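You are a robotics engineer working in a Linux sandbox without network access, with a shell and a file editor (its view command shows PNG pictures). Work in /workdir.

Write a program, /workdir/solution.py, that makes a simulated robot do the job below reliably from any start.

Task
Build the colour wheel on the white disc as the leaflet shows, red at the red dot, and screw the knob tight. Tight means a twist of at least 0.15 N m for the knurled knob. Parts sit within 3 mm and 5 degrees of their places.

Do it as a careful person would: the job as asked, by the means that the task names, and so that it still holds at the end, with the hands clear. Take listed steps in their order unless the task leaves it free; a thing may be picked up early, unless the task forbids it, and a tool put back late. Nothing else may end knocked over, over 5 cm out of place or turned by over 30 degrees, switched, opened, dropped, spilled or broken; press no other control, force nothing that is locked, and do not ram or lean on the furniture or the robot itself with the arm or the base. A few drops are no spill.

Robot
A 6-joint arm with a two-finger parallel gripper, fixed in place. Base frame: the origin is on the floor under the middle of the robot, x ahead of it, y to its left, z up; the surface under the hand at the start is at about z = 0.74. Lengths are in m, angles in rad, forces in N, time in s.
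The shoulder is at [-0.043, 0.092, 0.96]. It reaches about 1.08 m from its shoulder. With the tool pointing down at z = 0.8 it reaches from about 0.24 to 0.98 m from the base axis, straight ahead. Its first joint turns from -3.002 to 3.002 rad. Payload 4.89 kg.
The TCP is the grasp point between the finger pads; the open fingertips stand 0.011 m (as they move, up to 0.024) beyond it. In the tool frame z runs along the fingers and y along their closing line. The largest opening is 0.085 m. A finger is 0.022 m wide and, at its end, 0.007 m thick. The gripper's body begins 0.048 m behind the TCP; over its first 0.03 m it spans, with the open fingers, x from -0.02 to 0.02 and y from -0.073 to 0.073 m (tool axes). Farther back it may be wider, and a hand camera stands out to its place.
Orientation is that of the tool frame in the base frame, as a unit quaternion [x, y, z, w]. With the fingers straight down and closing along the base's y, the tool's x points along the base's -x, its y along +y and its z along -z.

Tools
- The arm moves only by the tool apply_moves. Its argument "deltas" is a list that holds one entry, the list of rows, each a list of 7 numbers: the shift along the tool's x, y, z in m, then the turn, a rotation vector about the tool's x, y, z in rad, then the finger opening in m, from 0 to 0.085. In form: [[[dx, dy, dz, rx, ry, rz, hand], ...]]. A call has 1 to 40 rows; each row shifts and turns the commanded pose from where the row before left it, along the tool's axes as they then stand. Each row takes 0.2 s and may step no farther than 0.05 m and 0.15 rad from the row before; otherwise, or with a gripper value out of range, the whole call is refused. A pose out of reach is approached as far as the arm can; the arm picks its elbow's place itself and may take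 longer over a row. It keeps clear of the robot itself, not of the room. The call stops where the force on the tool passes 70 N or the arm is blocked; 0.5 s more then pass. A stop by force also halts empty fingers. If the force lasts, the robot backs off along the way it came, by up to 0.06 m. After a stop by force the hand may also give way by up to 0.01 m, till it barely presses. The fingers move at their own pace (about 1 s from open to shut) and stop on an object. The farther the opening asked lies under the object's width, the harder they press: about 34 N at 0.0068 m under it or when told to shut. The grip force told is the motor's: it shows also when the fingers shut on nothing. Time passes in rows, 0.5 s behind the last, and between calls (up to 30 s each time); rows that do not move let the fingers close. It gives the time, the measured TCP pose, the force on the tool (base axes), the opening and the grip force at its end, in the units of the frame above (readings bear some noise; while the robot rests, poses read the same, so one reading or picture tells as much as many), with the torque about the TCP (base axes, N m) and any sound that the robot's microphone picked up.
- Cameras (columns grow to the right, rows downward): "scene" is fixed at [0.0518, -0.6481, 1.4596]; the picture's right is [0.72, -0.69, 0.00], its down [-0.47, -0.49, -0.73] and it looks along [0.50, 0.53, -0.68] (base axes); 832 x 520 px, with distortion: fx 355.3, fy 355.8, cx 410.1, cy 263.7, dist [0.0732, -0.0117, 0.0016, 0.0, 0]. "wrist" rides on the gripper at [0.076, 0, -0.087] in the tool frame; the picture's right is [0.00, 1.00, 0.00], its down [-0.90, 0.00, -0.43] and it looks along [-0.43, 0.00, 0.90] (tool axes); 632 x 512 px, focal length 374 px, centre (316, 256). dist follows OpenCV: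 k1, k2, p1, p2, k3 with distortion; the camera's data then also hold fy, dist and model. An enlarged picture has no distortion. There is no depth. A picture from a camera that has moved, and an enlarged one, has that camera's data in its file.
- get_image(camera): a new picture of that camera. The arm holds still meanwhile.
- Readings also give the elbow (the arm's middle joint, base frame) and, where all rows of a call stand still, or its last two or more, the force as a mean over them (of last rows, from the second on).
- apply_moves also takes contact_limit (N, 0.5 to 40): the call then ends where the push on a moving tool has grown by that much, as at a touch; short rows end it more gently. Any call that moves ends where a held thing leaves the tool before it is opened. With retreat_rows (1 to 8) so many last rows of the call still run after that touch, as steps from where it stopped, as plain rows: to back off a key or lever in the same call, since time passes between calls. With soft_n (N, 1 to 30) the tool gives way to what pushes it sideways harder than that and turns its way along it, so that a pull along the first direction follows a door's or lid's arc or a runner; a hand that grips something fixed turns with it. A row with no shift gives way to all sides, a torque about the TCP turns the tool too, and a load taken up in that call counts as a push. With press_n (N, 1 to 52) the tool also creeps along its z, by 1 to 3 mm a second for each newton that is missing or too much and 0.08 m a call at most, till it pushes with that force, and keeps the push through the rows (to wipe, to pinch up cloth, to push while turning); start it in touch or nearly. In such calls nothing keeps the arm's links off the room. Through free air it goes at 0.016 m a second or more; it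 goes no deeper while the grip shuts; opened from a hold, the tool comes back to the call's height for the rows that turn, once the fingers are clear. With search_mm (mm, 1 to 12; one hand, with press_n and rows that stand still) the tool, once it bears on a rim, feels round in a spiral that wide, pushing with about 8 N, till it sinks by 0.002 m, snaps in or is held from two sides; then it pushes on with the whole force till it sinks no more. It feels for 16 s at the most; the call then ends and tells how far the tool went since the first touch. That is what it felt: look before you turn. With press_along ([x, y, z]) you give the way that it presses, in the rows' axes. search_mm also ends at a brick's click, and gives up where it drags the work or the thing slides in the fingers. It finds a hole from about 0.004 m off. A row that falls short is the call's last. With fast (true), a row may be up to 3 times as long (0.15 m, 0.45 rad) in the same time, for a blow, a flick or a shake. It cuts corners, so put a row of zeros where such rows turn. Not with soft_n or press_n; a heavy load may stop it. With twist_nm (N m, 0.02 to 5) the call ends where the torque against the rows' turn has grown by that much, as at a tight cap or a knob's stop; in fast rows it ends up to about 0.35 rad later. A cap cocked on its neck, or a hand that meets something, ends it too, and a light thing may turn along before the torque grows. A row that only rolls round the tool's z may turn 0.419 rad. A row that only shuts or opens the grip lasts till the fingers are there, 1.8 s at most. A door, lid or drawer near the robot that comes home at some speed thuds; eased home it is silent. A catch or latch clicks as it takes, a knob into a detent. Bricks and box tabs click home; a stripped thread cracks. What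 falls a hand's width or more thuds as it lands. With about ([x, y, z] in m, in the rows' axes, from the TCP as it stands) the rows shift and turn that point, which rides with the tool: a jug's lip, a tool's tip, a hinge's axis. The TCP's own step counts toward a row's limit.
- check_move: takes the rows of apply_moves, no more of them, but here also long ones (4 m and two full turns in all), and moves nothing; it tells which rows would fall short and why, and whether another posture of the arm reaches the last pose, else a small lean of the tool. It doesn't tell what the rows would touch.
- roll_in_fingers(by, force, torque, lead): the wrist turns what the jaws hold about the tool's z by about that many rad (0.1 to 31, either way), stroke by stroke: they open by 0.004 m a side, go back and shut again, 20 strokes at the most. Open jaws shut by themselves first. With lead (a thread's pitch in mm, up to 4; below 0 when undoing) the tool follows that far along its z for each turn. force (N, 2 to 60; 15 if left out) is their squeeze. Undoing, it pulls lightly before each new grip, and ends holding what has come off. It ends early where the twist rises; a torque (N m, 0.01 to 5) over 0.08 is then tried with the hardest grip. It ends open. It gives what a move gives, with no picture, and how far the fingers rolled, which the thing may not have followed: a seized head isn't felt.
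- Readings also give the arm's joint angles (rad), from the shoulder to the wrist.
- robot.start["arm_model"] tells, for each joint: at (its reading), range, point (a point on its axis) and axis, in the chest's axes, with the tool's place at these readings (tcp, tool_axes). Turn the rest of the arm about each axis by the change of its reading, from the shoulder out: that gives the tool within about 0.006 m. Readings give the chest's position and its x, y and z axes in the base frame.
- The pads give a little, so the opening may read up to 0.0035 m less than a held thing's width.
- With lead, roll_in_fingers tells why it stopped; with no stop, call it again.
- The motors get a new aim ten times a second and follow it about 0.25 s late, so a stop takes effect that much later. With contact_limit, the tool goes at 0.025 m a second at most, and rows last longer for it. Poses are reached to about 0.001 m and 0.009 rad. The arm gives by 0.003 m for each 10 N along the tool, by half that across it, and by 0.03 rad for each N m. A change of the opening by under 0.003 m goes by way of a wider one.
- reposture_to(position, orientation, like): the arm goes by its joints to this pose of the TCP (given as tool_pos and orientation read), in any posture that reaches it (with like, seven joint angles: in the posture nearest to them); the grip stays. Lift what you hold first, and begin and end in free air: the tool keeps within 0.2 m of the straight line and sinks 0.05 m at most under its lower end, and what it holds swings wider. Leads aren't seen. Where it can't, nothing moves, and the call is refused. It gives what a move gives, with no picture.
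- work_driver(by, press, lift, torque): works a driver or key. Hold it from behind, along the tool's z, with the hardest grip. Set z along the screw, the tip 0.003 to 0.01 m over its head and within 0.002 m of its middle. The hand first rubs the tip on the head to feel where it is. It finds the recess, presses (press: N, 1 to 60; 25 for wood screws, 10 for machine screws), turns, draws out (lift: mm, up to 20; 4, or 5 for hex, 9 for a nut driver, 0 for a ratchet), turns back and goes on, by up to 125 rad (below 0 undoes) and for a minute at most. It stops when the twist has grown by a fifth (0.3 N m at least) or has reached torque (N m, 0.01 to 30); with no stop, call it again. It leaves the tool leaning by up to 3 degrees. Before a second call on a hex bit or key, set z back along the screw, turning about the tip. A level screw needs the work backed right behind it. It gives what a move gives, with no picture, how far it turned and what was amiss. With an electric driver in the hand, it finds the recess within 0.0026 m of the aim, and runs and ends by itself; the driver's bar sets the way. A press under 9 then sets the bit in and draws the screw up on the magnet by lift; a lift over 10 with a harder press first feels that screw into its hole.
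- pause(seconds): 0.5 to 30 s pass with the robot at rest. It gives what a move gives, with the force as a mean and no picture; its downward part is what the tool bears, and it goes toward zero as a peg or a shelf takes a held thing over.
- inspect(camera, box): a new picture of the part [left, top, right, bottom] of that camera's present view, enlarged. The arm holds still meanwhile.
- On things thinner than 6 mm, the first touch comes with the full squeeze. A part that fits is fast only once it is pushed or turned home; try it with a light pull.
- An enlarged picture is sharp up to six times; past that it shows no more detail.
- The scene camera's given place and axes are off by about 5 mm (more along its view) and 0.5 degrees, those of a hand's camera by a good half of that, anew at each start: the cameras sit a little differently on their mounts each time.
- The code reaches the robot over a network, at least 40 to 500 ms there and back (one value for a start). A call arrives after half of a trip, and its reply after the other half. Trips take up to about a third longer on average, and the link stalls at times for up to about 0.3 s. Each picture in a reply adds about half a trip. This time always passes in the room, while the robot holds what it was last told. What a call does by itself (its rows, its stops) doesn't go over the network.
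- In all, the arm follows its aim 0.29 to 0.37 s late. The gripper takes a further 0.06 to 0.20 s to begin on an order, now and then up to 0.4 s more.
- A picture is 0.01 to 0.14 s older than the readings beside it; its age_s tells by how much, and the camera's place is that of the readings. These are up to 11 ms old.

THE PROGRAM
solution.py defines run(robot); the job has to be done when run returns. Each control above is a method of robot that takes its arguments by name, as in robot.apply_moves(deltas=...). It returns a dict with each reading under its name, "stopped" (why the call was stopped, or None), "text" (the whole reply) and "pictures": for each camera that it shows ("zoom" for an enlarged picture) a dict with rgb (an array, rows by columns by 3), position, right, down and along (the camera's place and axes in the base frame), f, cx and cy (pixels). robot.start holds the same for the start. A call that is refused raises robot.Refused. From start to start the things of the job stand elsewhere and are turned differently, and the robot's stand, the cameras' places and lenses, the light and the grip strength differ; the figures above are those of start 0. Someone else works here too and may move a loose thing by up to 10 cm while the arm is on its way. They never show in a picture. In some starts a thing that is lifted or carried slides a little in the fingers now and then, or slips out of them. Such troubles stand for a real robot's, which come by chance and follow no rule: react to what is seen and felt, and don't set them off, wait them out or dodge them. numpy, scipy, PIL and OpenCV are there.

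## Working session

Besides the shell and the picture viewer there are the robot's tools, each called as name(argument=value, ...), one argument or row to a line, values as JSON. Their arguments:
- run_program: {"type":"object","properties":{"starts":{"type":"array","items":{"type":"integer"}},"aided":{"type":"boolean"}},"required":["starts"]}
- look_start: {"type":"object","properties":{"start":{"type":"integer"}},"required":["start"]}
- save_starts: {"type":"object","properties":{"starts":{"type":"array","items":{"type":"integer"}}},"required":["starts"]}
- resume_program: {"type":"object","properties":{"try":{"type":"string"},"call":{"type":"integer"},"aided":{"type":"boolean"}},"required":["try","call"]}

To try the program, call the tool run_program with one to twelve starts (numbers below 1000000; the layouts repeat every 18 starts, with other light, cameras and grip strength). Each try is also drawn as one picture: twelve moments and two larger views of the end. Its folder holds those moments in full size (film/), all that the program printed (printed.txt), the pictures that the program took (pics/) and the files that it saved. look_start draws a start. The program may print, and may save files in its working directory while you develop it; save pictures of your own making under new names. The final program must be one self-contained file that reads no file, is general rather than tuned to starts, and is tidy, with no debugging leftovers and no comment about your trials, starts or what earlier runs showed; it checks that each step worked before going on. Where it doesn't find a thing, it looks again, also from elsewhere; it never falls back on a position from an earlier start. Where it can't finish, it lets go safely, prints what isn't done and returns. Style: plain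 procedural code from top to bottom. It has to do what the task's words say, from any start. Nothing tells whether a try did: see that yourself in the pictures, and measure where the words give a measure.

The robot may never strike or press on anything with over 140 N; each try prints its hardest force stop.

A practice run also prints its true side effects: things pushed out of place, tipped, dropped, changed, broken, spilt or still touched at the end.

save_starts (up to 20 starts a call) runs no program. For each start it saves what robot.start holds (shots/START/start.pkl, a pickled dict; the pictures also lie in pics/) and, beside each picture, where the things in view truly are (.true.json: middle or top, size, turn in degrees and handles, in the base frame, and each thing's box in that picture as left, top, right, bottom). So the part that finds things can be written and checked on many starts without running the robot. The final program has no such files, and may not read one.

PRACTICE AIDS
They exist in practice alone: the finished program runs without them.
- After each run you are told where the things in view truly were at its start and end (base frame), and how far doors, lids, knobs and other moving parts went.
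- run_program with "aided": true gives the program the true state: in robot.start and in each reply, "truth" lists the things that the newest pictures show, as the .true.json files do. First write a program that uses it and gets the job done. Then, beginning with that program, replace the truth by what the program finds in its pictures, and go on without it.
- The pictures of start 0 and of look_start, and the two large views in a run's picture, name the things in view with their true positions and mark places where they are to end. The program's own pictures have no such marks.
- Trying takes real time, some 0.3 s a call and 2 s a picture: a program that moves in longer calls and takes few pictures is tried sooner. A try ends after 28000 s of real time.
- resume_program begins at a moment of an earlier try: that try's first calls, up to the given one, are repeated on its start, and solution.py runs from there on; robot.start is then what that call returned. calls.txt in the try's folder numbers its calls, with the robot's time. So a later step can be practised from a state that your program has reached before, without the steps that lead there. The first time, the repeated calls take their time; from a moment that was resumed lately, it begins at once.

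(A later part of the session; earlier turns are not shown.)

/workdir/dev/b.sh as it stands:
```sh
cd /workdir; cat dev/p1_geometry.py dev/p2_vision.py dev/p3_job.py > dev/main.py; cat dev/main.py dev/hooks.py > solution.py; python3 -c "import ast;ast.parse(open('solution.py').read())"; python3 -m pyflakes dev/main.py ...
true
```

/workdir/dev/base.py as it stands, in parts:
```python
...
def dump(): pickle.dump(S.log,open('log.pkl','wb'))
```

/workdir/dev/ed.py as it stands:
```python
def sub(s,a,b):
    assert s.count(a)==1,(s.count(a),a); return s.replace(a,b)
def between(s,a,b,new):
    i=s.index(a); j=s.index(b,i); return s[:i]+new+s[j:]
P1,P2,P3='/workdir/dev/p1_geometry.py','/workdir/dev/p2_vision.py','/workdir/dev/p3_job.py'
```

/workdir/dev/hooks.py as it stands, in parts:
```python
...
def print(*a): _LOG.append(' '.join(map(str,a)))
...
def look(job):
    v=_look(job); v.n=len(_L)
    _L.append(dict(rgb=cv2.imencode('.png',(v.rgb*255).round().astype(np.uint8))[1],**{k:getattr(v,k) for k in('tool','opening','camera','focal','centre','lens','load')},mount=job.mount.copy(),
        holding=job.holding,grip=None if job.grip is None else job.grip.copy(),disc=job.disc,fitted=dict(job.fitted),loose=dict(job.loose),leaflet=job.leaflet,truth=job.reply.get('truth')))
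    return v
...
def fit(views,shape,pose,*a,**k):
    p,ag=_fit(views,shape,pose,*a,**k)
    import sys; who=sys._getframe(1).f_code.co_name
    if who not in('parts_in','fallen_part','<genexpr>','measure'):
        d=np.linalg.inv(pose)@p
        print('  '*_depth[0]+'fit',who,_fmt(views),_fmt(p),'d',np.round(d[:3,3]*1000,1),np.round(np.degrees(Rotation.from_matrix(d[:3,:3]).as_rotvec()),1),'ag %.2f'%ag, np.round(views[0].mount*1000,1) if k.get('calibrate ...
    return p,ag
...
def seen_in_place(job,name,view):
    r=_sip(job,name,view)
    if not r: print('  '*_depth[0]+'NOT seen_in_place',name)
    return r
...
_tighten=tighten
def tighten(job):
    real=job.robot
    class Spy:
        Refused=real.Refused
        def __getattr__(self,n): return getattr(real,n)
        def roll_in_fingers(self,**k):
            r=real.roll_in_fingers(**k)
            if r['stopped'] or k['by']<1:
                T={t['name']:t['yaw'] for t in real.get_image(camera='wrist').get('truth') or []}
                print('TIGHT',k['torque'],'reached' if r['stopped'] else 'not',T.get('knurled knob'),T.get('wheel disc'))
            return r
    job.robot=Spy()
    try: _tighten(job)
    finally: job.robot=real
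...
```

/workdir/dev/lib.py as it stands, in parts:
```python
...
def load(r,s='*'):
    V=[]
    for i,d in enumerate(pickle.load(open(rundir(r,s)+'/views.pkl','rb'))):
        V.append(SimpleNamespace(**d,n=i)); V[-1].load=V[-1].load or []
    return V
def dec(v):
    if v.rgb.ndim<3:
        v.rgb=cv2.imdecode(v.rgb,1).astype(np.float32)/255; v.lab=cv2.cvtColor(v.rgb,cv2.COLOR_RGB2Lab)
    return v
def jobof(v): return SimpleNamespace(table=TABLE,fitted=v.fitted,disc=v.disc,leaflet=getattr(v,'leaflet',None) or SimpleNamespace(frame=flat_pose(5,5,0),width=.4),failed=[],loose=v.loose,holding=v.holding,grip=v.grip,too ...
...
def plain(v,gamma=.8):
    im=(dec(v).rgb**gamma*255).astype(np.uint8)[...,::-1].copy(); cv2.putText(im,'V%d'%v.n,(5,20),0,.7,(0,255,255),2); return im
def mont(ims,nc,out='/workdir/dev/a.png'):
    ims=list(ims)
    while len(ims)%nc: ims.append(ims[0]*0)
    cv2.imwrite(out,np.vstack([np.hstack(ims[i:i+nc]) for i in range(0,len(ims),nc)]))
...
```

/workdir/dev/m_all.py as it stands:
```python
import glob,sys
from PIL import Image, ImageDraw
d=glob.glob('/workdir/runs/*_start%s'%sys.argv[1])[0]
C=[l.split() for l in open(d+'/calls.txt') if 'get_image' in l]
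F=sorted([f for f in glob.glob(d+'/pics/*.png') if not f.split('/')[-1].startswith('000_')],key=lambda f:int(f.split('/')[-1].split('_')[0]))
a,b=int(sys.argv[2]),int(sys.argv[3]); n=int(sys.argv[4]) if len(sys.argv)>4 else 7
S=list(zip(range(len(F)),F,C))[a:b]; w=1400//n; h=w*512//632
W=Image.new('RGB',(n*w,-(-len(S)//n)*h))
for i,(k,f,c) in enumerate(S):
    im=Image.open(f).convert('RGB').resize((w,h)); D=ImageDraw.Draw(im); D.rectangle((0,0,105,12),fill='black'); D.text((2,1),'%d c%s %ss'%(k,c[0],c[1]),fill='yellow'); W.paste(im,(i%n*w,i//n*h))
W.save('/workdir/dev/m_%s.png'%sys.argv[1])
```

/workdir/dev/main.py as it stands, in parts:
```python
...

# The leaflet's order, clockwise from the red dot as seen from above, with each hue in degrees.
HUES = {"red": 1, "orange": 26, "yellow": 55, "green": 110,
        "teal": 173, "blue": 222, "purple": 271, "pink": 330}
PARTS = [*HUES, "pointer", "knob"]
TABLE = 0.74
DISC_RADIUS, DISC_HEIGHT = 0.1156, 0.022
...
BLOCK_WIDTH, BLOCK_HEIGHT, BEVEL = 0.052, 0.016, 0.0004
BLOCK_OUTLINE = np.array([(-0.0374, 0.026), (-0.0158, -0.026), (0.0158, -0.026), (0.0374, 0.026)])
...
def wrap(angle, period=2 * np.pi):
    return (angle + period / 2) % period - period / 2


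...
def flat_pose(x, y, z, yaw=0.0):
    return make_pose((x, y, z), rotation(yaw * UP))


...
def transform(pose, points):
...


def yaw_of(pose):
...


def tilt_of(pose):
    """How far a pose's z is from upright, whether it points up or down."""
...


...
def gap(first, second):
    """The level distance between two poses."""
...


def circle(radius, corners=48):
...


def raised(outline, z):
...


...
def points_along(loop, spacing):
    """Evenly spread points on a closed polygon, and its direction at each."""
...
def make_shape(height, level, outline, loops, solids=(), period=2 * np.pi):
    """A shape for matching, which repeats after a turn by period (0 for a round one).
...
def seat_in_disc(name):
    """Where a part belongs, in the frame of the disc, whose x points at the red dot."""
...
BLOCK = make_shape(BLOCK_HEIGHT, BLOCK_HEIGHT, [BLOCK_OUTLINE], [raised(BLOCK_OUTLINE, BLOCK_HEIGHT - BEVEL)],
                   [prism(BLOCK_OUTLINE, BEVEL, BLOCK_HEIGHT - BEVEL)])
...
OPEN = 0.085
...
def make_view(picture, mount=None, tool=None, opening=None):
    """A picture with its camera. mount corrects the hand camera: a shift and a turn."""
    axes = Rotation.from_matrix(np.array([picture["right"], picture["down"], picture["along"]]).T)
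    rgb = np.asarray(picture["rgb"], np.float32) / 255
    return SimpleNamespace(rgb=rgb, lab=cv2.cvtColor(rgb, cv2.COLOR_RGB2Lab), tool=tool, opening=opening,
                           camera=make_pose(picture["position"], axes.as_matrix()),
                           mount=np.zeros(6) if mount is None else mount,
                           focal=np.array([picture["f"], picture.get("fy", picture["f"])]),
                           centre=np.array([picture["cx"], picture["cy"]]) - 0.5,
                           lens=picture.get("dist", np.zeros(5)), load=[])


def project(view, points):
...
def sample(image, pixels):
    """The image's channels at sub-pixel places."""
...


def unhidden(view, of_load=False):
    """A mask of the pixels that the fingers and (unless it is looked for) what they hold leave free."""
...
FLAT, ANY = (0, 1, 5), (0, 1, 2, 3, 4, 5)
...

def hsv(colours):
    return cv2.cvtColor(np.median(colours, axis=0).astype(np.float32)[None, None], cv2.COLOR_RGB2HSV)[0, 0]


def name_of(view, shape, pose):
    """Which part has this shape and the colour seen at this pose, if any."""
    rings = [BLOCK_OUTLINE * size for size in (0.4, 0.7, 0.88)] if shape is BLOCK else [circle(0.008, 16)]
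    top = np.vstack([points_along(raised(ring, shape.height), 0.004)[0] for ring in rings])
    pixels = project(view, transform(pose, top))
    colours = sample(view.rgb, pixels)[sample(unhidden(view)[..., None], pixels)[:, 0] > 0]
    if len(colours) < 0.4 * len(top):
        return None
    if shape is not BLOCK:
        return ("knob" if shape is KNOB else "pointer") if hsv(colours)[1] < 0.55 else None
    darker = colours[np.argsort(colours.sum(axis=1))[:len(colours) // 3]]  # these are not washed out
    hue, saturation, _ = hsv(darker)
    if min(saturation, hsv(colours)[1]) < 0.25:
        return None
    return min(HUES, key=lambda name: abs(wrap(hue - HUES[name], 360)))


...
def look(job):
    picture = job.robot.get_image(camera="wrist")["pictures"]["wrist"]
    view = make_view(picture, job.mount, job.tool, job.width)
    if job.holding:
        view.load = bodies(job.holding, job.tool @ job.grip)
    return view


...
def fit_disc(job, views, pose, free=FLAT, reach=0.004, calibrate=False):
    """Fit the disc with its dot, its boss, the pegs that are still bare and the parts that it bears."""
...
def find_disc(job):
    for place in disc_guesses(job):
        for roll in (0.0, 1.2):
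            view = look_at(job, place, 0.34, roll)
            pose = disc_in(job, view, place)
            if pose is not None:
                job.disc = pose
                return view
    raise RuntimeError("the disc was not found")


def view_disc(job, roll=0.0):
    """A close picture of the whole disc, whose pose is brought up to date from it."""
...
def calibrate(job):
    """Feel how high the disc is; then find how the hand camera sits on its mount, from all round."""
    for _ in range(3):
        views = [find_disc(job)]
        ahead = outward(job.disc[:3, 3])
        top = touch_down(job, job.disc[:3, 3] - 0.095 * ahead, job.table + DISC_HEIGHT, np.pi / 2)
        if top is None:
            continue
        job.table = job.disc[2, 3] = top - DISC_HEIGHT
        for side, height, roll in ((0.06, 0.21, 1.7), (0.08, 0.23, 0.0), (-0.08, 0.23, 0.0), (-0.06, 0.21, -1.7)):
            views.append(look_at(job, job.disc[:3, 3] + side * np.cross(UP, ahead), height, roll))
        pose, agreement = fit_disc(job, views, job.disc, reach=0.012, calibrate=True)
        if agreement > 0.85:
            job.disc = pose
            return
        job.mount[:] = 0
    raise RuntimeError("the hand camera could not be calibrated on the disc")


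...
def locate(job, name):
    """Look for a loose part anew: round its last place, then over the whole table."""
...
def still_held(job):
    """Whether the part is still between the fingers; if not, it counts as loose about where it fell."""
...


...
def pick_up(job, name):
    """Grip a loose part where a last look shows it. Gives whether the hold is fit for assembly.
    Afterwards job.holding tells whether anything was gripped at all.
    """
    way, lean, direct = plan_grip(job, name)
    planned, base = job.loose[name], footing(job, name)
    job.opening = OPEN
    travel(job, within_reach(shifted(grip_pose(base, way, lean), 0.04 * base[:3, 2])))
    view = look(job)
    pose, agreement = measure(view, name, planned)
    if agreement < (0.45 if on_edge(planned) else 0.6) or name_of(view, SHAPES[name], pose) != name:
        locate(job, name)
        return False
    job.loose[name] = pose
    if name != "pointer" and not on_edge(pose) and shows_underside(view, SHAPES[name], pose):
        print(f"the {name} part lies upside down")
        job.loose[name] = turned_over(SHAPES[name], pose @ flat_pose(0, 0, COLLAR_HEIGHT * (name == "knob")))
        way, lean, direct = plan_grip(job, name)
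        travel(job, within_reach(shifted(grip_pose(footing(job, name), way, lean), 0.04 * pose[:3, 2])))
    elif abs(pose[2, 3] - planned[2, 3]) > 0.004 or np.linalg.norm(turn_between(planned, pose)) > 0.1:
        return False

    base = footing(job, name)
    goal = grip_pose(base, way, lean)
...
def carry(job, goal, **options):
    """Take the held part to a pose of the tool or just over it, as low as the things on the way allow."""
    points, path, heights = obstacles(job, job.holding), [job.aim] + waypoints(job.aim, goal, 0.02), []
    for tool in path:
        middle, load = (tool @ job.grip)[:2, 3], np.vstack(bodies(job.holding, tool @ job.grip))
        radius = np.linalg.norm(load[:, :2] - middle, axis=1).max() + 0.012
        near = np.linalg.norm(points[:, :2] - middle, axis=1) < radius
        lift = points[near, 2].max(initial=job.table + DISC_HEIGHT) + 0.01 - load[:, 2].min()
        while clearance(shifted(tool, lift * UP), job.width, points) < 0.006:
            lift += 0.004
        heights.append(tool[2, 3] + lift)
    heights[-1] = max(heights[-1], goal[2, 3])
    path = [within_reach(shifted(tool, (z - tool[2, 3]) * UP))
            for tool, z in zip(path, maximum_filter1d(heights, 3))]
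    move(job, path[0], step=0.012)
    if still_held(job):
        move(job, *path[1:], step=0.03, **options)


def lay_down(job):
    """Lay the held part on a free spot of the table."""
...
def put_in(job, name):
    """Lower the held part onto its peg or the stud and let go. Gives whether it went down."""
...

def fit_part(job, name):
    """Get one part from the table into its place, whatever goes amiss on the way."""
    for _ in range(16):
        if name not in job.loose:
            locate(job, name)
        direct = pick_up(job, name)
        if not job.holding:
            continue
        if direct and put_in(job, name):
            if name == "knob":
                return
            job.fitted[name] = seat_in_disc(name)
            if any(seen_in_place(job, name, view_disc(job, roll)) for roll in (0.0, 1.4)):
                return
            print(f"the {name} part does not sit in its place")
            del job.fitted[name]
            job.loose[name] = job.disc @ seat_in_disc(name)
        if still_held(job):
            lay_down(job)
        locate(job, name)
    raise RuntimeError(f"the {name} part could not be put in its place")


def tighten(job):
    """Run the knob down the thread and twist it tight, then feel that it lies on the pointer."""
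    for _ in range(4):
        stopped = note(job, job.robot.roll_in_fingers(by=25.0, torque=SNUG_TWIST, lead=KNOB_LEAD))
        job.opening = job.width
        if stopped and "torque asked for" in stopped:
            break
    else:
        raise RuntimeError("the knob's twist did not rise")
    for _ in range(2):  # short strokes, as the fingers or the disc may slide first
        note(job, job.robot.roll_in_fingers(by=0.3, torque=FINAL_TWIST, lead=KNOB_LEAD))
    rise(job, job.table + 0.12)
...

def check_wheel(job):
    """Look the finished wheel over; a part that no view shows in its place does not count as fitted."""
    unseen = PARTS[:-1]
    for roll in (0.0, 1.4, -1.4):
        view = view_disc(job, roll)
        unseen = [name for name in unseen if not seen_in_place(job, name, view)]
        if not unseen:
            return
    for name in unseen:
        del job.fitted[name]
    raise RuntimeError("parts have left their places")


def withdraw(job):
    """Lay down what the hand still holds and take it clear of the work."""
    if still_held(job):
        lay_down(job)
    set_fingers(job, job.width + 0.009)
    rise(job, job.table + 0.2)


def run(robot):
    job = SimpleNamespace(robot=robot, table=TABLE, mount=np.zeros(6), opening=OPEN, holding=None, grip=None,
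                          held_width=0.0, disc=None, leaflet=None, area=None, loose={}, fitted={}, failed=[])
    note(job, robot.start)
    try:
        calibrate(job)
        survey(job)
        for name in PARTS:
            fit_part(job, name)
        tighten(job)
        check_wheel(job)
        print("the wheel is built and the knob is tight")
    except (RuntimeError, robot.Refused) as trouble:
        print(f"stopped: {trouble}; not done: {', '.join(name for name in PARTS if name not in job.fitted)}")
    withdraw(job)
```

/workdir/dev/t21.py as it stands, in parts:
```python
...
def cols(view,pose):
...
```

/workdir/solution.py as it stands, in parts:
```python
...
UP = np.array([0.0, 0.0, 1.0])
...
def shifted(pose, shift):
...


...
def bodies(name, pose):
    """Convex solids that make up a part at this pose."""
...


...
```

```bash
cd /workdir && python3 - <<'E'
exec(open('dev/ed.py').read())
S={p:open(p).read() for p in (P1,P2,P3)}
def rep(a,b):
    hits=[p for p in S if a in S[p]]; assert len(hits)==1,(hits,a); S[hits[0]]=sub(S[hits[0]],a,b)
def rep_between(a,b,new):
    hits=[p for p in S if a in S[p]]; assert len(hits)==1,(hits,a); S[hits[0]]=between(S[hits[0]],a,b,new)
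rep('''# The leaflet's order, clockwise from the red dot as seen from above, with each hue in degrees.
HUES = {"red": 1, "orange": 26, "yellow": 55, "green": 110,
        "teal": 173, "blue": 222, "purple": 271, "pink": 330}''',
'''# The leaflet's order, clockwise from the red dot as seen from above, with each hue in white light (degrees).
HUES = {"red": 0, "orange": 22, "yellow": 56, "green": 116,
        "teal": 180, "blue": 228, "purple": 264, "pink": 330}''')
rep('''lens=picture.get("dist", np.zeros(5)), load=[])''','''lens=picture.get("dist", np.zeros(5)), white=np.ones(3), load=[])''')
rep('''def hsv(colours):
    return cv2.cvtColor(np.median(colours, axis=0).astype(np.float32)[None, None], cv2.COLOR_RGB2HSV)[0, 0]
''','''def hsv(colours):
    return cv2.cvtColor(np.median(colours, axis=0).astype(np.float32)[None, None], cv2.COLOR_RGB2HSV)[0, 0]


def colours_at(view, points):
    """The colours of those points that the view shows."""
    pixels = project(view, points)
    return sample(view.rgb, pixels)[sample(unhidden(view)[..., None], pixels)[:, 0] > 0]


def darker(colours):
    """The darker third of the colours, which is not washed out."""
    return colours[np.argsort(colours.sum(axis=1))[:len(colours) // 3]]
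''')
rep('''    pixels = project(view, transform(pose, top))
    colours = sample(view.rgb, pixels)[sample(unhidden(view)[..., None], pixels)[:, 0] > 0]
''','''    colours = colours_at(view, transform(pose, top))
''')
rep('''    darker = colours[np.argsort(colours.sum(axis=1))[:len(colours) // 3]]  # these are not washed out
    hue, saturation, _ = hsv(darker)
    if min(saturation, hsv(colours)[1]) < 0.25:
        return None
''','''    if min(hsv(darker(colours))[1], hsv(colours)[1]) < 0.25:
        return None
    hue = hsv(darker(colours) / view.white)[0]
''')
rep('''    view = make_view(picture, job.mount, job.tool, job.width)
''','''    view = make_view(picture, job.mount, job.tool, job.width)
    view.white = job.white
''')
rep('''    """Feel how high the disc is; then find how the hand camera sits on its mount, from all round."""''',
'''    """Feel how high the disc is; then, from all round, find how the hand camera sits and how it shows white."""''')
rep('''            job.disc = pose
            return
        job.mount[:] = 0''','''            bare = transform(pose, raised(np.vstack([circle(0.04), circle(0.088)]), DISC_HEIGHT))
            job.white = np.median(darker(np.vstack([colours_at(view, bare) for view in views])), axis=0)
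            job.disc = pose
            return
        job.mount[:] = 0''')
rep('''!= name:
        locate(job, name)
        return False
    job.loose[name] = pose
''','''!= name:
        job.failed.append((name, way[1:3]))
        locate(job, name)
        return False
    job.loose[name] = pose
''')
rep('''    """Take the held part to a pose of the tool or just over it, as low as the things on the way allow."""''',
'''    """Take the held part to a pose of the tool or just over it.

    It goes high enough to clear the things on the way even if it slides down to the fingertips.
    """''')
rep('''lift = points[near, 2].max(initial=job.table + DISC_HEIGHT) + 0.01 - load[:, 2].min()''',
'''lift = points[near, 2].max(initial=job.table + BLOCK_HEIGHT) + 0.019 - load[:, 2].min()''')
rep_between('def fit_part(job, name):','def tighten(job):','''def look_over(job, names):
    """Whether these fitted parts sit in their places; one that no view shows there counts as loose again."""
    for roll in (0.0, 1.4, -1.4):
        view = view_disc(job, roll)
        names = [name for name in names if not seen_in_place(job, name, view)]
        if not names:
            return True
    for name in names:
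        print(f"the {name} part does not sit in its place")
        del job.fitted[name]
        job.loose[name] = job.disc @ seat_in_disc(name)
    return False


''')
rep_between('def check_wheel(job):','def withdraw(job):','''def fit_part(job, name):
    """One try at getting a part from where it lies into its place."""
    if name not in job.loose:
        locate(job, name)
    direct = pick_up(job, name)
    if not job.holding:
        return
    if not (direct and put_in(job, name)):
        if still_held(job):
            lay_down(job)
        locate(job, name)
        if name == "knob" and gap(job.loose[name], job.disc) > DISC_RADIUS:
            look_over(job, ["pointer"])  # a falling knob can turn it
    elif name == "knob":
        tighten(job)
    else:
        job.fitted[name] = seat_in_disc(name)
        look_over(job, list(job.fitted) if name in HUES else [name])


def assemble(job):
    """Fit the parts in their order, going back to any that is found out of its place."""
    tries = dict.fromkeys(PARTS, 0)
    while len(job.fitted) < len(PARTS):
        name = next(name for name in PARTS if name not in job.fitted)
        tries[name] += 1
        if tries[name] > 16:
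            raise RuntimeError(f"the {name} part could not be put in its place")
        fit_part(job, name)
    if not look_over(job, PARTS[:-1]):
        raise RuntimeError("parts have left their places")


''')
rep('''        for name in PARTS:
            fit_part(job, name)
        tighten(job)
        check_wheel(job)
''','''        assemble(job)
''')
rep('''    job = SimpleNamespace(robot=robot, table=TABLE, mount=np.zeros(6), opening=OPEN, holding=None, grip=None,
                          held_width=0.0, disc=None, leaflet=None, area=None, loose={}, fitted={}, failed=[])''',
'''    job = SimpleNamespace(robot=robot, table=TABLE, mount=np.zeros(6), white=np.ones(3),
                          opening=OPEN, holding=None, grip=None, held_width=0.0,
                          disc=None, leaflet=None, area=None, loose={}, fitted={}, failed=[])''')
for p in S: open(p,'w').write(S[p])
h=open('dev/hooks.py').read()
h=sub(h,"'focal','centre','lens','load')}","'focal','centre','lens','load','white')}")
open('dev/hooks.py','w').write(h)
E
sh dev/b.sh; awk 'length>120' dev/main.py | wc -l
cat > dev/t24.py <<'E'
# hue margins with the program's own white; false alarms of the re-check on earlier blocks
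exec(open('/workdir/dev/lib.py').read())
from multiprocessing import Pool
def one(d):
    r,s=d.split('/')[-1].split('_start'); V=load(r,s)
    if not hasattr(V[0],'leaflet'): return None
    k=next(i for i,v in enumerate(V) if v.leaflet is not None)-6
    bare=transform(V[k].disc,raised(np.vstack([circle(0.04),circle(0.088)]),DISC_HEIGHT))
    white=np.median(darker(np.vstack([colours_at(dec(v),bare) for v in V[k-5:k]])),axis=0)
    n=0;bad=[]
    for v in V:
        v.white=white
        if v.holding is None and v.fitted and abs(v.camera[2,3]-.99)<.012 and gap(v.camera,v.disc)<.12 and 'pointer' not in v.fitted:
            job=jobof(dec(v)); job.fitted=dict(v.fitted); p,ag=fit_disc(job,[v],job.disc)
            if ag<.55: continue
            job.disc=p
            for name in v.fitted:
                n+=1
                if not seen_in_place(job,name,v): bad.append((v.n,name))
    return int(s),white,n,bad
if __name__=='__main__':
    D=[d for d in sorted(glob.glob('/workdir/runs/02[3-8]_start*')+glob.glob('/workdir/runs/03[3-6]_start*')+glob.glob('/workdir/runs/040*')) if glob.glob(d+'/views.pkl')]
    with Pool(2) as P: R=[r for r in P.map(one,D,1) if r]
    print(len(R),'runs',sum(r[2] for r in R),'checks',[(r[0],r[3]) for r in R if r[3]])
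    W={r[0]:r[1] for r in R}; H={n:[] for n in HUES}
    for s,w,out in pickle.load(open('/workdir/dev/hues.pkl','rb')):
        white=W.get(s,np.median(darker(w),axis=0))
        for _,n,kind,i,z,c in out: H[n].append(wrap(hsv(darker(c)/white)[0]-HUES[n],360)+HUES[n])
    print(' '.join('%s %.0f/%.0f/%.0f'%(n[:3],min(h),np.median(h),max(h)) for n,h in H.items()))
    V=load(40); p=flat_pose(.8448,.2243,.74,np.radians(-138)); top=np.vstack([points_along(raised(BLOCK_OUTLINE*s,0.016),0.004)[0] for s in (0.4,0.7,0.88)])
    print(W[64444],[hsv(darker(colours_at(dec(V[i]),transform(p,top)))/W[64444])[0] for i in (34,35,36)])
E
OMP_NUM_THREADS=1 timeout 570 python3 dev/t24.py
```

```text
0
36 runs 1000 checks []
red -12/-1/2 ora 17/21/28 yel 50/53/69 gre 112/116/136 tea 179/181/195 blu 227/228/231 pur 241/263/266 pin 286/325/328
[0.808379   0.71305656 0.592198  ] [np.float32(334.03357), np.float32(324.22638), np.float32(334.45312)]
```

```bash
cd /workdir && cat > dev/t25.py <<'E'
exec(open('/workdir/dev/lib.py').read())
import json
from PIL import Image
res=pickle.load(open('/workdir/dev/hues.pkl','rb'))
H={n:[] for n in HUES}
for s,w,out in res:
    white=np.median(darker(w),axis=0)
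    dev=max(abs(wrap(hsv(darker(c)/white)[0]-HUES[n],360)) for _,n,_,_,_,c in out if n in('red','pink','purple','teal'))
    if dev>10:
        print('outlier',s,white.round(2),round(float(dev)))
        d=sorted(glob.glob('/workdir/runs/*_start%d'%s))[0]; cols=[]
        if s==1020:
            for f in [d+'/pics/%s_wrist.png'%k for k in('029','032','034','037')]:
                j=json.load(open(f[:-3]+'json')); j['rgb']=np.array(Image.open(f).convert('RGB')); v=make_view(j)
                v.tool=v.camera@np.linalg.inv(np.linalg.inv(load(40)[0].tool)@load(40)[0].camera); v.opening=.085
                cols.append(colours_at(v,transform(flat_pose(.331,.667,.74),raised(np.vstack([circle(0.04),circle(0.088)]),DISC_HEIGHT))))
            white=np.median(darker(np.vstack(cols)),axis=0); print('  where the disc really was',white.round(2))
    for _,n,kind,i,z,c in out: H[n].append(wrap(hsv(darker(c)/white)[0]-HUES[n],360)+HUES[n])
print(' '.join('%s %.0f/%.0f/%.0f'%(n[:3],min(h),np.median(h),max(h)) for n,h in H.items()))
E
python3 dev/t25.py; cat dev/drop.py
```

```text
outlier 1020 [0.58 0.45 0.32] 44
  where the disc really was [0.78 0.73 0.62]
red -3/-1/2 ora 17/21/28 yel 50/53/69 gre 112/116/124 tea 179/181/184 blu 227/228/231 pur 257/263/266 pin 321/325/328

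# ======== development: drop each part during its carry
_dropped={}
_rng=np.random.default_rng()
_bts=bring_to_seat
def bring_to_seat(job,name,height):
    if _dropped.get(name,0)>=_N.get(name,_N['*']): return _bts(job,name,height)
    _dropped[name]=_dropped.get(name,0)+1
    mv=globals()['move']; real=job.robot
    def fake_move(job,*targets,step=0.04,**k):
        if step!=0.03: return mv(job,*targets,step=step,**k)
        lo,hi=_R.get(name,_R['*'])
        ok=[n for n,w in enumerate(targets) if lo<gap(w,job.disc)<hi] or [0]
        i=_rng.choice(ok); hold=job.opening
        class Fake:
            def apply_moves(self,deltas,**k):
                rows=[list(r) for r in deltas[0]]; p=job.aim.copy(); n0=len(rows)-1
                for n,r in enumerate(rows):
                    p=p@make_pose(r[:3],rotation(r[3:6]))
                    if gap(p,targets[i])<.002: n0=n; break
                rows=rows[:n0+3]
                for r in rows[max(0,n0-1):]: r[6]=job.held_width+.02
                return real.apply_moves(deltas=[rows])
        job.robot=Fake(); mv(job,*targets[:38],step=.03); job.robot=real; job.aim=job.tool
        raise StopIteration
    globals()['move']=fake_move
    try: carry(job,seat_goal(job,name,job.grip,height*UP))
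    except StopIteration: pass
    globals()['move']=mv
    if not job.holding: return
    job.opening=job.held_width+.02; set_fingers(job,job.opening)
    z=(job.tool@job.grip)[2,3]-job.table
    h,job.holding=job.holding,None
    v=look_at(job,job.tool[:3,3],.3); r=real.get_image(camera='wrist'); job.holding=h
    for t in r.get('truth',[]):
        if name in t['name'].split(): print('DROP',name,'V%d'%v.n,'from %.0f'%(z*1000),'r=%.0f'%(1000*np.hypot(*(np.array(t['centre'][:2])-job.disc[:2,3]))),t['centre'],'tilt',t['tilt'],t['foot_top_z']); job.grip=np.linalg.inv(job.tool)@flat_pose(*t['centre'])@flat_pose(*_rng.normal(0,.02,2),0); _T[0]=t
    job.opening=0.0
    job.width=0.0
    if _T[0] and _T[0]['tilt']>70 and _STOP: raise RuntimeError('flipped')
_T=[None]; _STOP=True
```

```bash
cd /workdir && cat > dev/knock.py <<'E'

# ======== development: carry one block too low, once
_knocked=[]
_bts=bring_to_seat
def bring_to_seat(job,name,height):
    if name!='purple' or _knocked: return _bts(job,name,height)
    _knocked.append(1); mv=globals()['move']
    def low(job,*targets,step=0.04,**k):
        if step==0.03:
            bottom=lambda t:np.vstack(bodies(name,t@job.grip))[:,2].min()-job.table
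            targets=[shifted(t,-0.0197*UP) if bottom(t)<0.06 and i<len(targets)-3 else t for i,t in enumerate(targets)]
        return mv(job,*targets,step=step,**k)
    globals()['move']=low
    try: _bts(job,name,height)
    finally: globals()['move']=mv
E
sh dev/b.sh; cat dev/knock.py >> solution.py; cat dev/ev.sh
```

```text
# events only: ev.sh RUN
for d in runs/$1_start*; do echo "== $d: $(grep -c . $d/log.txt) lines, $(tail -1 $d/calls.txt), $(tail -1 $d/log.txt)"; grep -v "^time:" $d/log.txt | grep "slipped\|did not\|does not\|FALSE\|NOT seen\|> locate\|> lay_down\|> press\|stopped:\|Trace\|Error\|fallen\|left the\|sound\|thud\|wheel is\|DROP\|> find_disc () t=[1-9]" | grep -v "torque asked" | sed 's/^ *//' | cut -c1-${2:-110} | tr '\n' ';'; echo; done
```

run_program(
  starts=[64444,40,41],
  aided=true,
)

```text
start 64444: the program ran to its end; ended at 783 s after 318 calls; force stops 0; side effects: none; picture: runs/041_start64444/film.png
truly, at the start (base frame, m): wheel disc middle [0.665, 0.34, 0.773], turned -45.0 degrees; red colour block middle [0.792, 0.138, 0.748], turned 132.0 degrees; orange colour block middle [0.612, 0.539, 0.748], turned -34.0 degrees; yellow colour block middle [0.977, 0.212, 0.748], turned -60.0 degrees; green colour block middle [0.348, 0.21, 0.748], turned -39.0 degrees; teal colour block middle [0.611, 0.05, 0.748], turned -138.0 degrees; blue colour block middle [0.509, 0.632, 0.748], turned -115.0 degrees; purple colour block middle [0.46, 0.223, 0.748], turned -59.0 degrees; pink colour block middle [0.845, 0.224, 0.748], turned -138.0 degrees; three-armed pointer middle [0.453, 0.404, 0.747], turned 11.0 degrees; knurled knob middle [0.729, 0.091, 0.748], turned 148.0 degrees
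truly, at the end (base frame, m): wheel disc middle [0.719, 0.373, 0.773], turned -28.0 degrees; red colour block middle [0.688, 0.315, 0.77], turned 151.0 degrees; orange colour block middle [0.656, 0.354, 0.77], turned 107.0 degrees; yellow colour block middle [0.661, 0.404, 0.77], turned 62.0 degrees; green colour block middle [0.7, 0.436, 0.77], turned 17.0 degrees; teal colour block middle [0.75, 0.431, 0.77], turned -28.0 degrees; blue colour block middle [0.782, 0.392, 0.77], turned -73.0 degrees; purple colour block middle [0.777, 0.342, 0.77], turned -118.0 degrees; pink colour block middle [0.738, 0.31, 0.77], turned -163.0 degrees; three-armed pointer middle [0.713, 0.362, 0.786], turned -28.0 degrees; knurled knob middle [0.719, 0.373, 0.801], turned 149.0 degrees; leaflet middle [0.854, 0.538, 0.873], turned -44.0 degrees; thumb nut middle [0.955, 0.043, 0.748], turned -45.0 degrees
['the wheel is built and the knob is tight']

start 40: the program ran to its end; ended at 902 s after 322 calls; force stops 0; side effects: none; picture: runs/041_start40/film.png
truly, at the start (base frame, m): wheel disc middle [0.665, 0.339, 0.773], turned -45.0 degrees; red colour block middle [0.792, 0.137, 0.748], turned 132.0 degrees; orange colour block middle [0.612, 0.539, 0.748], turned -34.0 degrees; yellow colour block middle [0.977, 0.212, 0.748], turned -60.0 degrees; green colour block middle [0.348, 0.21, 0.748], turned -39.0 degrees; teal colour block middle [0.611, 0.05, 0.748], turned -138.0 degrees; blue colour block middle [0.51, 0.632, 0.748], turned -115.0 degrees; purple colour block middle [0.46, 0.222, 0.748], turned -59.0 degrees; pink colour block middle [0.845, 0.224, 0.748], turned -138.0 degrees; three-armed pointer middle [0.453, 0.404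, 0.747], turned 11.0 degrees; knurled knob middle [0.729, 0.091, 0.748], turned 148.0 degrees
truly, at the end (base frame, m): wheel disc middle [0.659, 0.282, 0.773], turned -44.0 degrees; red colour block middle [0.613, 0.235, 0.77], turned 136.0 degrees; orange colour block middle [0.593, 0.281, 0.77], turned 91.0 degrees; yellow colour block middle [0.612, 0.328, 0.77], turned 46.0 degrees; green colour block middle [0.658, 0.348, 0.77], turned 1.0 degrees; teal colour block middle [0.705, 0.329, 0.77], turned -44.0 degrees; blue colour block middle [0.725, 0.283, 0.77], turned -89.0 degrees; purple colour block middle [0.706, 0.236, 0.77], turned -135.0 degrees; pink colour block middle [0.66, 0.216, 0.77], turned -179.0 degrees; three-armed pointer middle [0.649, 0.273, 0.786], turned -44.0 degrees; knurled knob middle [0.659, 0.282, 0.801], turned 142.0 degrees; leaflet middle [0.845, 0.525, 0.873], turned -44.0 degrees; thumb nut middle [0.955, 0.042, 0.748], turned -45.0 degrees; pressure block middle [0.905, -0.007, 0.747], turned -41.0 degrees; brass spacer middle [0.859, -0.053, 0.746], turned -50.0 degrees
['the wheel is built and the knob is tight']

start 41: the program ran to its end; ended at 736 s after 266 calls; force stops 0; side effects: none; picture: runs/041_start41/film.png
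truly, at the start (base frame, m): wheel disc middle [0.746, 0.342, 0.773], turned -50.0 degrees; red colour block middle [0.817, 0.14, 0.748], turned -41.0 degrees; orange colour block middle [0.659, 0.514, 0.748], turned -50.0 degrees; yellow colour block middle [1.025, 0.218, 0.748], turned -54.0 degrees; green colour block middle [0.401, 0.216, 0.748], turned -67.0 degrees; teal colour block middle [0.668, 0.107, 0.748], turned 65.0 degrees; blue colour block middle [0.561, 0.62, 0.748], turned 84.0 degrees; purple colour block middle [0.494, 0.497, 0.748], turned 71.0 degrees; pink colour block middle [0.919, 0.11, 0.748], turned -123.0 degrees; three-armed pointer middle [0.538, 0.223, 0.747], turned 44.0 degrees; knurled knob middle [0.652, 0.199, 0.748], turned 180.0 degrees
truly, at the end (base frame, m): wheel disc middle [0.784, 0.333, 0.773], turned -49.0 degrees; red colour block middle [0.734, 0.289, 0.77], turned 131.0 degrees; orange colour block middle [0.719, 0.337, 0.77], turned 86.0 degrees; yellow colour block middle [0.741, 0.383, 0.77], turned 42.0 degrees; green colour block middle [0.789, 0.398, 0.77], turned -4.0 degrees; teal colour block middle [0.834, 0.376, 0.77], turned -49.0 degrees; blue colour block middle [0.85, 0.328, 0.77], turned -94.0 degrees; purple colour block middle [0.79, 0.294, 0.786], turned -168.0 degrees; pink colour block middle [0.919, 0.11, 0.748], turned -123.0 degrees; three-armed pointer middle [0.538, 0.223, 0.747], turned 44.0 degrees; knurled knob middle [0.652, 0.199, 0.748], turned 180.0 degrees; pressure block middle [0.976, -0.007, 0.747], turned -41.0 degrees; thumb nut middle [1.025, 0.042, 0.748], turned -45.0 degrees; brass spacer middle [0.93, -0.053, 0.746], turned -50.0 degrees; pressure block middle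 [1.018, -0.049, 0.747], turned -49.0 degrees; thumb nut middle [1.068, 0.0, 0.748], turned -45.0 degrees
['stopped: the purple part was not found; not done: purple, pink, pointer, knob']
```

```bash
cd /workdir && sh dev/ev.sh 041 70; awk '/fit_part \(purple/{p=1} p{print}' runs/041_start41/log.txt | grep -v "carry t" | head -24 | cut -c1-230; python3 dev/m_all.py 41 0 1 >/dev/null 2>&1; python3 - <<'E'
exec(open('/workdir/dev/lib.py').read())
V=load(41,41); k=next(i for i,v in enumerate(V) if v.holding=='purple')
mont([cv2.resize(plain(v),(466,378)) for v in V[k:k+6]],3)
E
```

```text
== runs/041_start40: 244 lines, 322 901.5 s apply_moves, cpu 47 pictures 52
> find_disc () t=32;> press () t=147;> press () t=202;> press () t=227;> lay_down () t=262;> locate (yellow) t=275;! t=504 <559.6 229.8 800.3 y-90.2 t0.5> F [1.8, 0.5, 0.4] w 0.0398 sto;the purple part slipped out of the fingers;hover FALSE None <0.4 0.0 24.0 y0.0 t0.3>;> locate (purple) t=504;the wheel is built and the knob is tight;
== runs/041_start41: 208 lines, 266 735.6 s apply_moves, cpu 130 pictures 61
> press () t=113;> lay_down () t=197;> locate (yellow) t=209;! t=235 <822.6 292.3 817.8 y163.9 t0.3> F [0.2, 0.9, 0.5] w 0.0407 sto;the yellow part slipped out of the fingers;hover FALSE None <-0.7 0.0 23.9 y180.0 t0.3>;> locate (yellow) t=235;the green part slipped out of the fingers;hover FALSE None <0.9 0.0 24.6 y-180.0 t0.2>;> locate (green) t=310;> locate (green) t=323;> press () t=419;> find_disc () t=522;! t=527 <737.3 322.5 947.4 y-156.8 t0.2> F [-0.9, 0.4, 1.4] w 0.04 sto;the purple part slipped out of the fingers;hover FALSE None <-1.5 -0.0 32.6 y-0.3 t0.5>;> locate (purple) t=531;fallen_part (purple) = None;fallen_part (purple) = None;fallen_part (purple) = None;fallen_part (purple) = None;fallen_part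 (purple) = None;fallen_part (purple) = None;fallen_part (purple) = None;stopped: the purple part was not found; not done: purple, pink, pointe;
== runs/041_start64444: 249 lines, 318 783.3 s apply_moves, cpu 49 pictures 51
> lay_down () t=159;> locate (yellow) t=170;> find_disc () t=373;NOT seen_in_place red;> press () t=448;hover FALSE pink <-0.3 -0.2 25.4 y0.1 t0.5>;> lay_down () t=455;> locate (pink) t=465;the wheel is built and the knob is tight;
> fit_part (purple) t=489
  > pick_up (purple) t=489
    plan_grip (purple) = ((0, (0, 0), 3.1416, 0.0520, 0.0630, 0.0040, True), 0.0000, True)
    measure purple V37 <493.7 497.1 739.9 y70.8 t0.0> d [-0.5  0.3  0. ] [0.  0.  0.1] ag 0.95
  pick_up (purple) = True
  > put_in (purple) t=510
    measure purple V38 <790.4 292.8 779.5 y-139.5 t0.4> d [-0.9 -0.  -9.5] [-0.8 -0.2  0.5] ag 0.95
    fit fit_disc (V38) <746.3 343.6 739.9 y-138.8 t0.0> d [-0.8 -1.4  0. ] [0.  0.  1.2] ag 0.16 
    > find_disc () t=522
      ! t=527 <737.3 322.5 947.4 y-156.8 t0.2> F [-0.9, 0.4, 1.4] w 0.04 stopped in row 6: the held thing left the tool; the commanded pose is now the measured one []
        fit fit_disc (V39) <784.0 332.8 740.0 y-138.9 t0.1> d [-0.1 -1.   0.1] [ 0.1 -0.1  0.1] ag 0.86 
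      disc_in () = <784.7 332.0 739.9 y-139.0 t0.0>
    find_disc () = V39
the purple part slipped out of the fingers
    hover FALSE None <-1.5 -0.0 32.6 y-0.3 t0.5>
  put_in (purple) = False
  > locate (purple) t=531
    parts_in (0.2800) = {knob:<652.7 198.9 739.9 y0.0 t0.0>, pink:<920.4 109.9 739.9 y-123.0 t0.0>}
    parts_in (0.2800) = {pointer:<528.6 232.4 739.9 y73.6 t0.0>, pink:<920.1 109.6 739.9 y-122.8 t0.0>}
    parts_in (0.2800) = {knob:<652.5 198.9 739.9 y0.0 t0.0>}
    fallen_part (purple) = None
    parts_in (0.3800) = {pink:<920.5 110.2 739.9 y-122.6 t0.0>, knob:<652.9 199.0 739.9 y0.0 t0.0>}
    parts_in (0.3800) = {pointer:<528.8 232.6 739.9 y73.6 t0.0>, knob:<652.4 198.9 739.9 y0.0 t0.0>, pink:<919.9 109.8 739.9 y-122.9 t0.0>}
    parts_in (0.3800) = {pointer:<529.0 233.0 739.9 y73.8 t0.0>, knob:<652.5 199.2 739.9 y0.0 t0.0>}
```

View /workdir/dev/a.png

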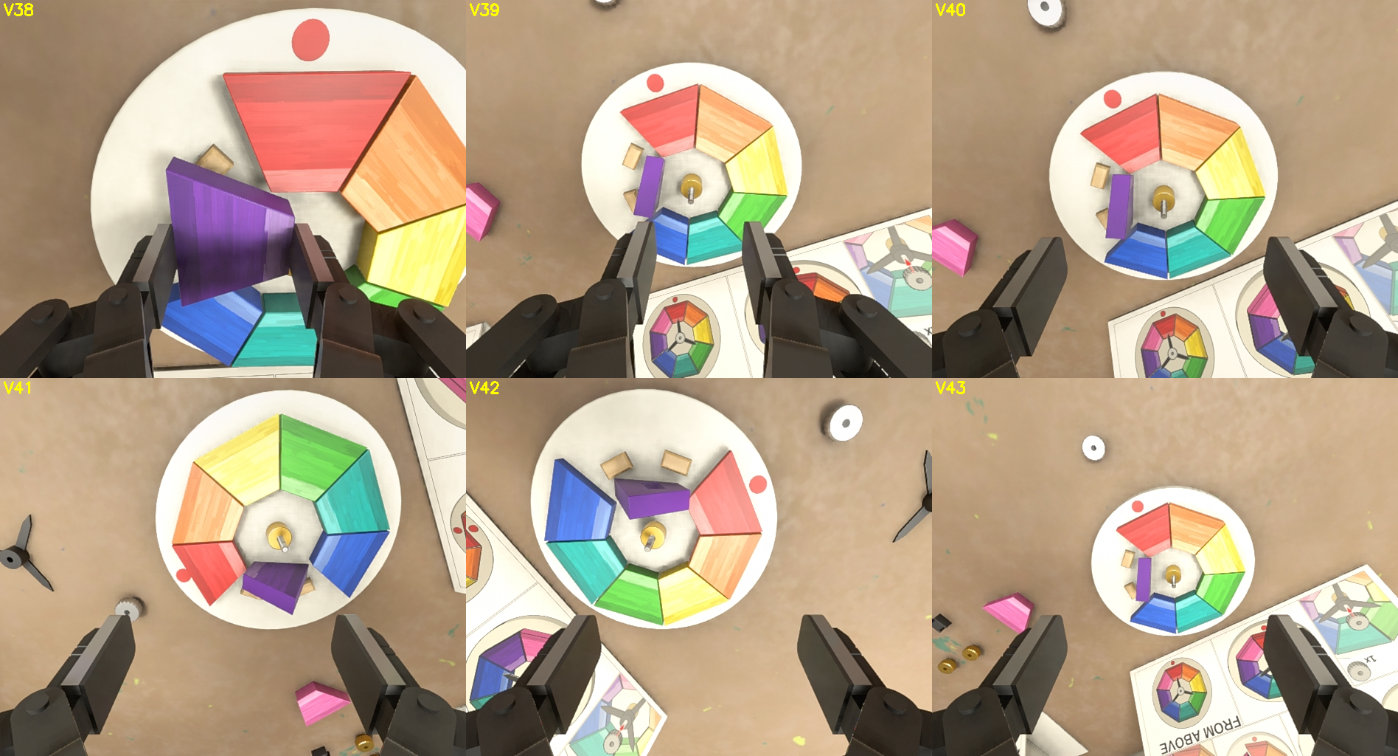

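```bash
cd /workdir && awk '/fit_part \(purple/{p=1} p{print}' runs/041_start64444/log.txt | grep -v "carry t\|plan_grip" | head -44 | cut -c1-170 | grep -v "seen_in_place.*d \[ *-\?0\.[0-9]* *-\?0\.[0-9]* *0\. *\]"; grep "measure purple" runs/041_start40/log.txt | cut -c1-150; echo; echo "all slides seen in hover:"; cat runs/0{2[3-8],3[3-6],40,41}_start*/log.txt | grep "^    measure" | grep -v " 7[34][0-9]\.[0-9] y" | sed 's/.*d \[\([^]]*\)\] \[.*/\1/' | awk '$3<-1.5{printf "%s ",$3} END{print "of",NR}'; python3 - <<'E'
exec(open('/workdir/dev/lib.py').read())
V=load(41,64444)
for v in V[32:46]:
    T={t['name']:t for t in v.truth or []}; r=T.get('red colour block')
    print(v.n,v.holding,r and (r['centre'],r['tilt']),end=' | ')
E
```

```text
> fit_part (purple) t=346
  > pick_up (purple) t=346
    measure purple V31 <459.8 222.8 740.0 y-59.4 t0.0> d [-0.2 -0.6  0. ] [ 0.   0.  -0.1] ag 1.00
  pick_up (purple) = True
  > put_in (purple) t=366
    measure purple V32 <711.3 291.2 791.1 y-135.9 t0.3> d [0.6 0.6 0. ] [ 0.   0.  -0.6] ag 0.85
    fit fit_disc (V32) <664.4 339.2 740.0 y-135.3 t0.0> d [0.4 0.3 0. ] [ 0.   0.  -0.3] ag 0.09 
    > find_disc () t=373
        fit fit_disc (V33) <719.6 372.2 740.0 y-118.5 t0.1> d [-0.9  0.8  0. ] [-0.1 -0.1 -0.5] ag 0.84 
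      disc_in () = <718.5 371.7 740.0 y-118.0 t0.0>
    find_disc () = V33
    measure purple V34 <777.2 341.2 784.8 y-117.2 t0.5> d [-0.7 -0.9 -6.4] [-0.4  0.4  0.7] ag 0.97
    fit fit_disc (V34) <719.1 372.0 740.0 y-118.3 t0.0> d [-0.6  0.4  0. ] [ 0.   0.  -0.3] ag 0.61 
    let_go <-0.7 -0.3 -0.3 y-0.1 t0.6> [3.3, 1.4, 2.9] tool tilt 0.9 roll -46
  put_in (purple) = True
  fit fit_disc (V35) <719.3 372.1 740.0 y-118.3 t0.0> d [-0.1  0.1  0. ] [ 0.   0.  -0.1] ag 0.82 
  fit seen_in_place (V35) <689.9 316.6 762.0 y151.8 t0.0> d [-0.4 -3.2  0. ] [0.  0.  0.1] ag 0.57 
  NOT seen_in_place red
  fit seen_in_place (V35) <655.6 354.6 762.0 y106.8 t0.0> d [1.6 0.  0. ] [0.  0.  0.1] ag 0.73 
  fit seen_in_place (V35) <699.2 434.7 762.0 y16.6 t0.0> d [-1.3 -0.2  0. ] [ 0.   0.  -0.1] ag 0.65 
  fit fit_disc (V36) <719.4 372.2 740.0 y-118.3 t0.0> d [-0.2  0.1  0. ] [0. 0. 0.] ag 0.80 
  fit seen_in_place (V36) <685.9 314.4 762.0 y151.8 t0.0> d [2.2 0.7 0. ] [0. 0. 0.] ag 0.60 
> fit_part (pink) t=410
  > pick_up (pink) t=410
    measure pink V37 <844.7 224.3 740.0 y-138.0 t0.0> d [ 0.5 -0.3  0. ] [ 0.   0.  -0.1] ag 1.00
  pick_up (pink) = True
  > put_in (pink) t=431
    measure pink V38 <739.4 308.9 790.9 y-163.2 t0.2> d [-0.1  0.2  0. ] [-0.   0.  -0.1] ag 1.00
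    fit fit_disc (V38) <719.4 372.4 740.0 y-118.3 t0.0> d [-0.2 -0.1  0. ] [ 0.   0.  -0.1] ag 0.66 
    ! t=448 <738.2 309.0 795.1 y-163.6 t1.1> F [0.8, -0.2, 0.2] w 0.0524 stopped in row 7: the force on the tool changed by as much as was asked; the commanded pose now l
    > press () t=448
    measure pink V39 <730.7 308.1 789.7 y-159.7 t11.2> d [ 6.8 -1.3  5.1] [-10.8  -0.6   3.5] ag 0.64
    hover FALSE pink <-0.3 -0.2 25.4 y0.1 t0.5>
  put_in (pink) = False
  > lay_down () t=455
    free_spot () = <768.1 190.0 765.0 y147.3 t0.5>
    ! t=462 <767.7 190.4 770.2 y147.2 t0.2> F [-0.3, -0.8, -0.1] w 0.052 stopped in row 8: the force on the tool changed by as much as was asked; the commanded pose now l
    let_go <5.9 122.7 -17.2 y-49.6 t0.6> [-0.3, -0.8, -0.1] tool tilt 0.2 roll 37
  > locate (pink) t=465
    parts_in (0.2800) = {pink:<766.5 190.7 740.0 y147.3 t0.0>, knob:<729.1 90.7 740.0 y0.0 t0.0>}
    measure purple V37 <459.8 223.2 739.9 y-59.5 t0.0> d [-0.7  0.4  0. ] [ 0.   0.  -0.1] ag 1.00
    measure purple V39 <476.0 220.1 739.9 y-65.7 t0.0> d [-0.6 -0.2  0. ] [ 0.   0.  -0.1] ag 1.00
    measure purple V40 <706.5 236.9 790.4 y-134.7 t0.1> d [ 0.6 -0.2  0. ] [-0. -0.  0.] ag 0.99

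all slides seen in hover:
-7.1 -5.9 -6.6 -3.2 -7.3 -4.2 -5.1 -6.7 -9.4 -6.1 -5.7 -3.1 -3. -3.2 -6.9 -4.6 -9.5 -6.4 of 320
32 purple ([0.69, 0.318, 0.776], 14) | 33 purple ([0.69, 0.318, 0.776], 14) | 34 purple ([0.69, 0.318, 0.776], 14) | 35 None ([0.69, 0.318, 0.776], 14) | 36 None ([0.69, 0.318, 0.776], 14) | 37 None ([0.69, 0.318, 0.776], 14) | 38 pink ([0.69, 0.318, 0.776], 14) | 39 pink ([0.688, 0.314, 0.77], 0) | 40 None ([0.688, 0.314, 0.77], 0) | 41 None ([0.688, 0.314, 0.77], 0) | 42 pink ([0.688, 0.314, 0.77], 0) | 43 None ([0.688, 0.314, 0.77], 0) | 44 None ([0.688, 0.314, 0.77], 0) | 45 pointer ([0.688, 0.314, 0.77], 0) | 
```

```bash
cd /workdir && cat > dev/t26.py <<'E'
exec(open('/workdir/dev/lib.py').read())
import json
from PIL import Image
from multiprocessing import Pool
TOP=make_shape(.016,.016,[],BLOCK.loops)
def stats(v,disc,name):
    seat=disc@seat_in_disc(name)
    p,ag=fit([v],TOP,seat,FLAT,0.004)
    q,ag2=max((fit([v],TOP,shifted(seat,z*UP),ANY,0.006) for z in (0,0.005)),key=lambda f:f[1])
    return [ag,1000*gap(p,seat),np.degrees(abs(wrap(yaw_of(p)-yaw_of(seat)))),ag2,np.degrees(tilt_of(q)),1000*(q[2,3]-seat[2,3])]
def one(d):
    r,s=d.split('/')[-1].split('_start'); V=load(r,s); out=[]
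    if not hasattr(V[0],'leaflet'): return []
    for v in V:
        if v.holding is None and v.fitted and abs(v.camera[2,3]-.99)<.012 and gap(v.camera,v.disc)<.12:
            job=jobof(dec(v)); p,ag=fit_disc(job,[v],job.disc)
            if ag<.55: continue
            T={t['name']:t for t in v.truth or []}
            for name in v.fitted:
                t=T.get(name+' colour block')
                if t: out.append((r,s,v.n,name,t['tilt'],'pointer' in v.fitted,stats(v,p,name)))
    return out
if __name__=='__main__':
    D=[d for d in sorted(glob.glob('/workdir/runs/02[5-8]_start*')+glob.glob('/workdir/runs/03[3-6]_start*')+glob.glob('/workdir/runs/04[01]*')) if glob.glob(d+'/views.pkl')]
    with Pool(2) as P: R=sum(P.map(one,D,1),[])
    pickle.dump(R,open('/workdir/dev/seated.pkl','wb'))
    np.set_printoptions(suppress=True,precision=2,linewidth=150)
    for ptr in (False,True):
        A=np.array([r[6] for r in R if r[4]<2 and r[5]==ptr]); A=np.c_[A,A[:,3]-A[:,0]]
        print(ptr,len(A),'ag gap yaw ag2 tilt dz gain'); print(np.percentile(A,[0,1,5,50,95,99,100],axis=0))
    for r in R:
        if r[4]>=2: print(r[:5],np.array(r[6]))
E
OMP_NUM_THREADS=1 timeout 570 python3 dev/t26.py
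```

```text
False 810 ag gap yaw ag2 tilt dz gain
[[ 0.58  0.    0.    0.78  0.09 -1.76 -0.22]
 [ 0.61  0.04  0.    0.82  0.26 -1.54 -0.18]
 [ 0.65  0.09  0.01  0.84  0.6  -1.13 -0.15]
 [ 0.98  0.29  0.15  0.98  4.19  2.84  0.01]
 [ 1.    1.57  0.52  1.   14.27 13.61  0.33]
 [ 1.    1.71  0.93  1.   19.7  15.43  0.37]
 [ 1.    2.04  1.26  1.   22.18 21.61  0.39]]
True 296 ag gap yaw ag2 tilt dz gain
[[ 0.55  0.02  0.    0.81  0.1  -1.76 -0.18]
 [ 0.59  0.06  0.01  0.82  0.18 -1.56 -0.17]
 [ 0.61  0.09  0.02  0.84  0.31 -1.35 -0.12]
 [ 0.94  0.34  0.16  0.96  3.85  2.88  0.01]
 [ 1.    1.55  0.56  1.   21.51 14.77  0.35]
 [ 1.    1.65  0.96  1.   23.   16.46  0.37]
 [ 1.    1.74  1.3   1.   24.27 16.86  0.4 ]]
('041', '64444', 35, 'red', 14) [ 0.57  3.25  0.08  0.96 12.78 12.35]
('041', '64444', 36, 'red', 14) [ 0.6   2.32  0.04  0.83  7.27 11.43]
```

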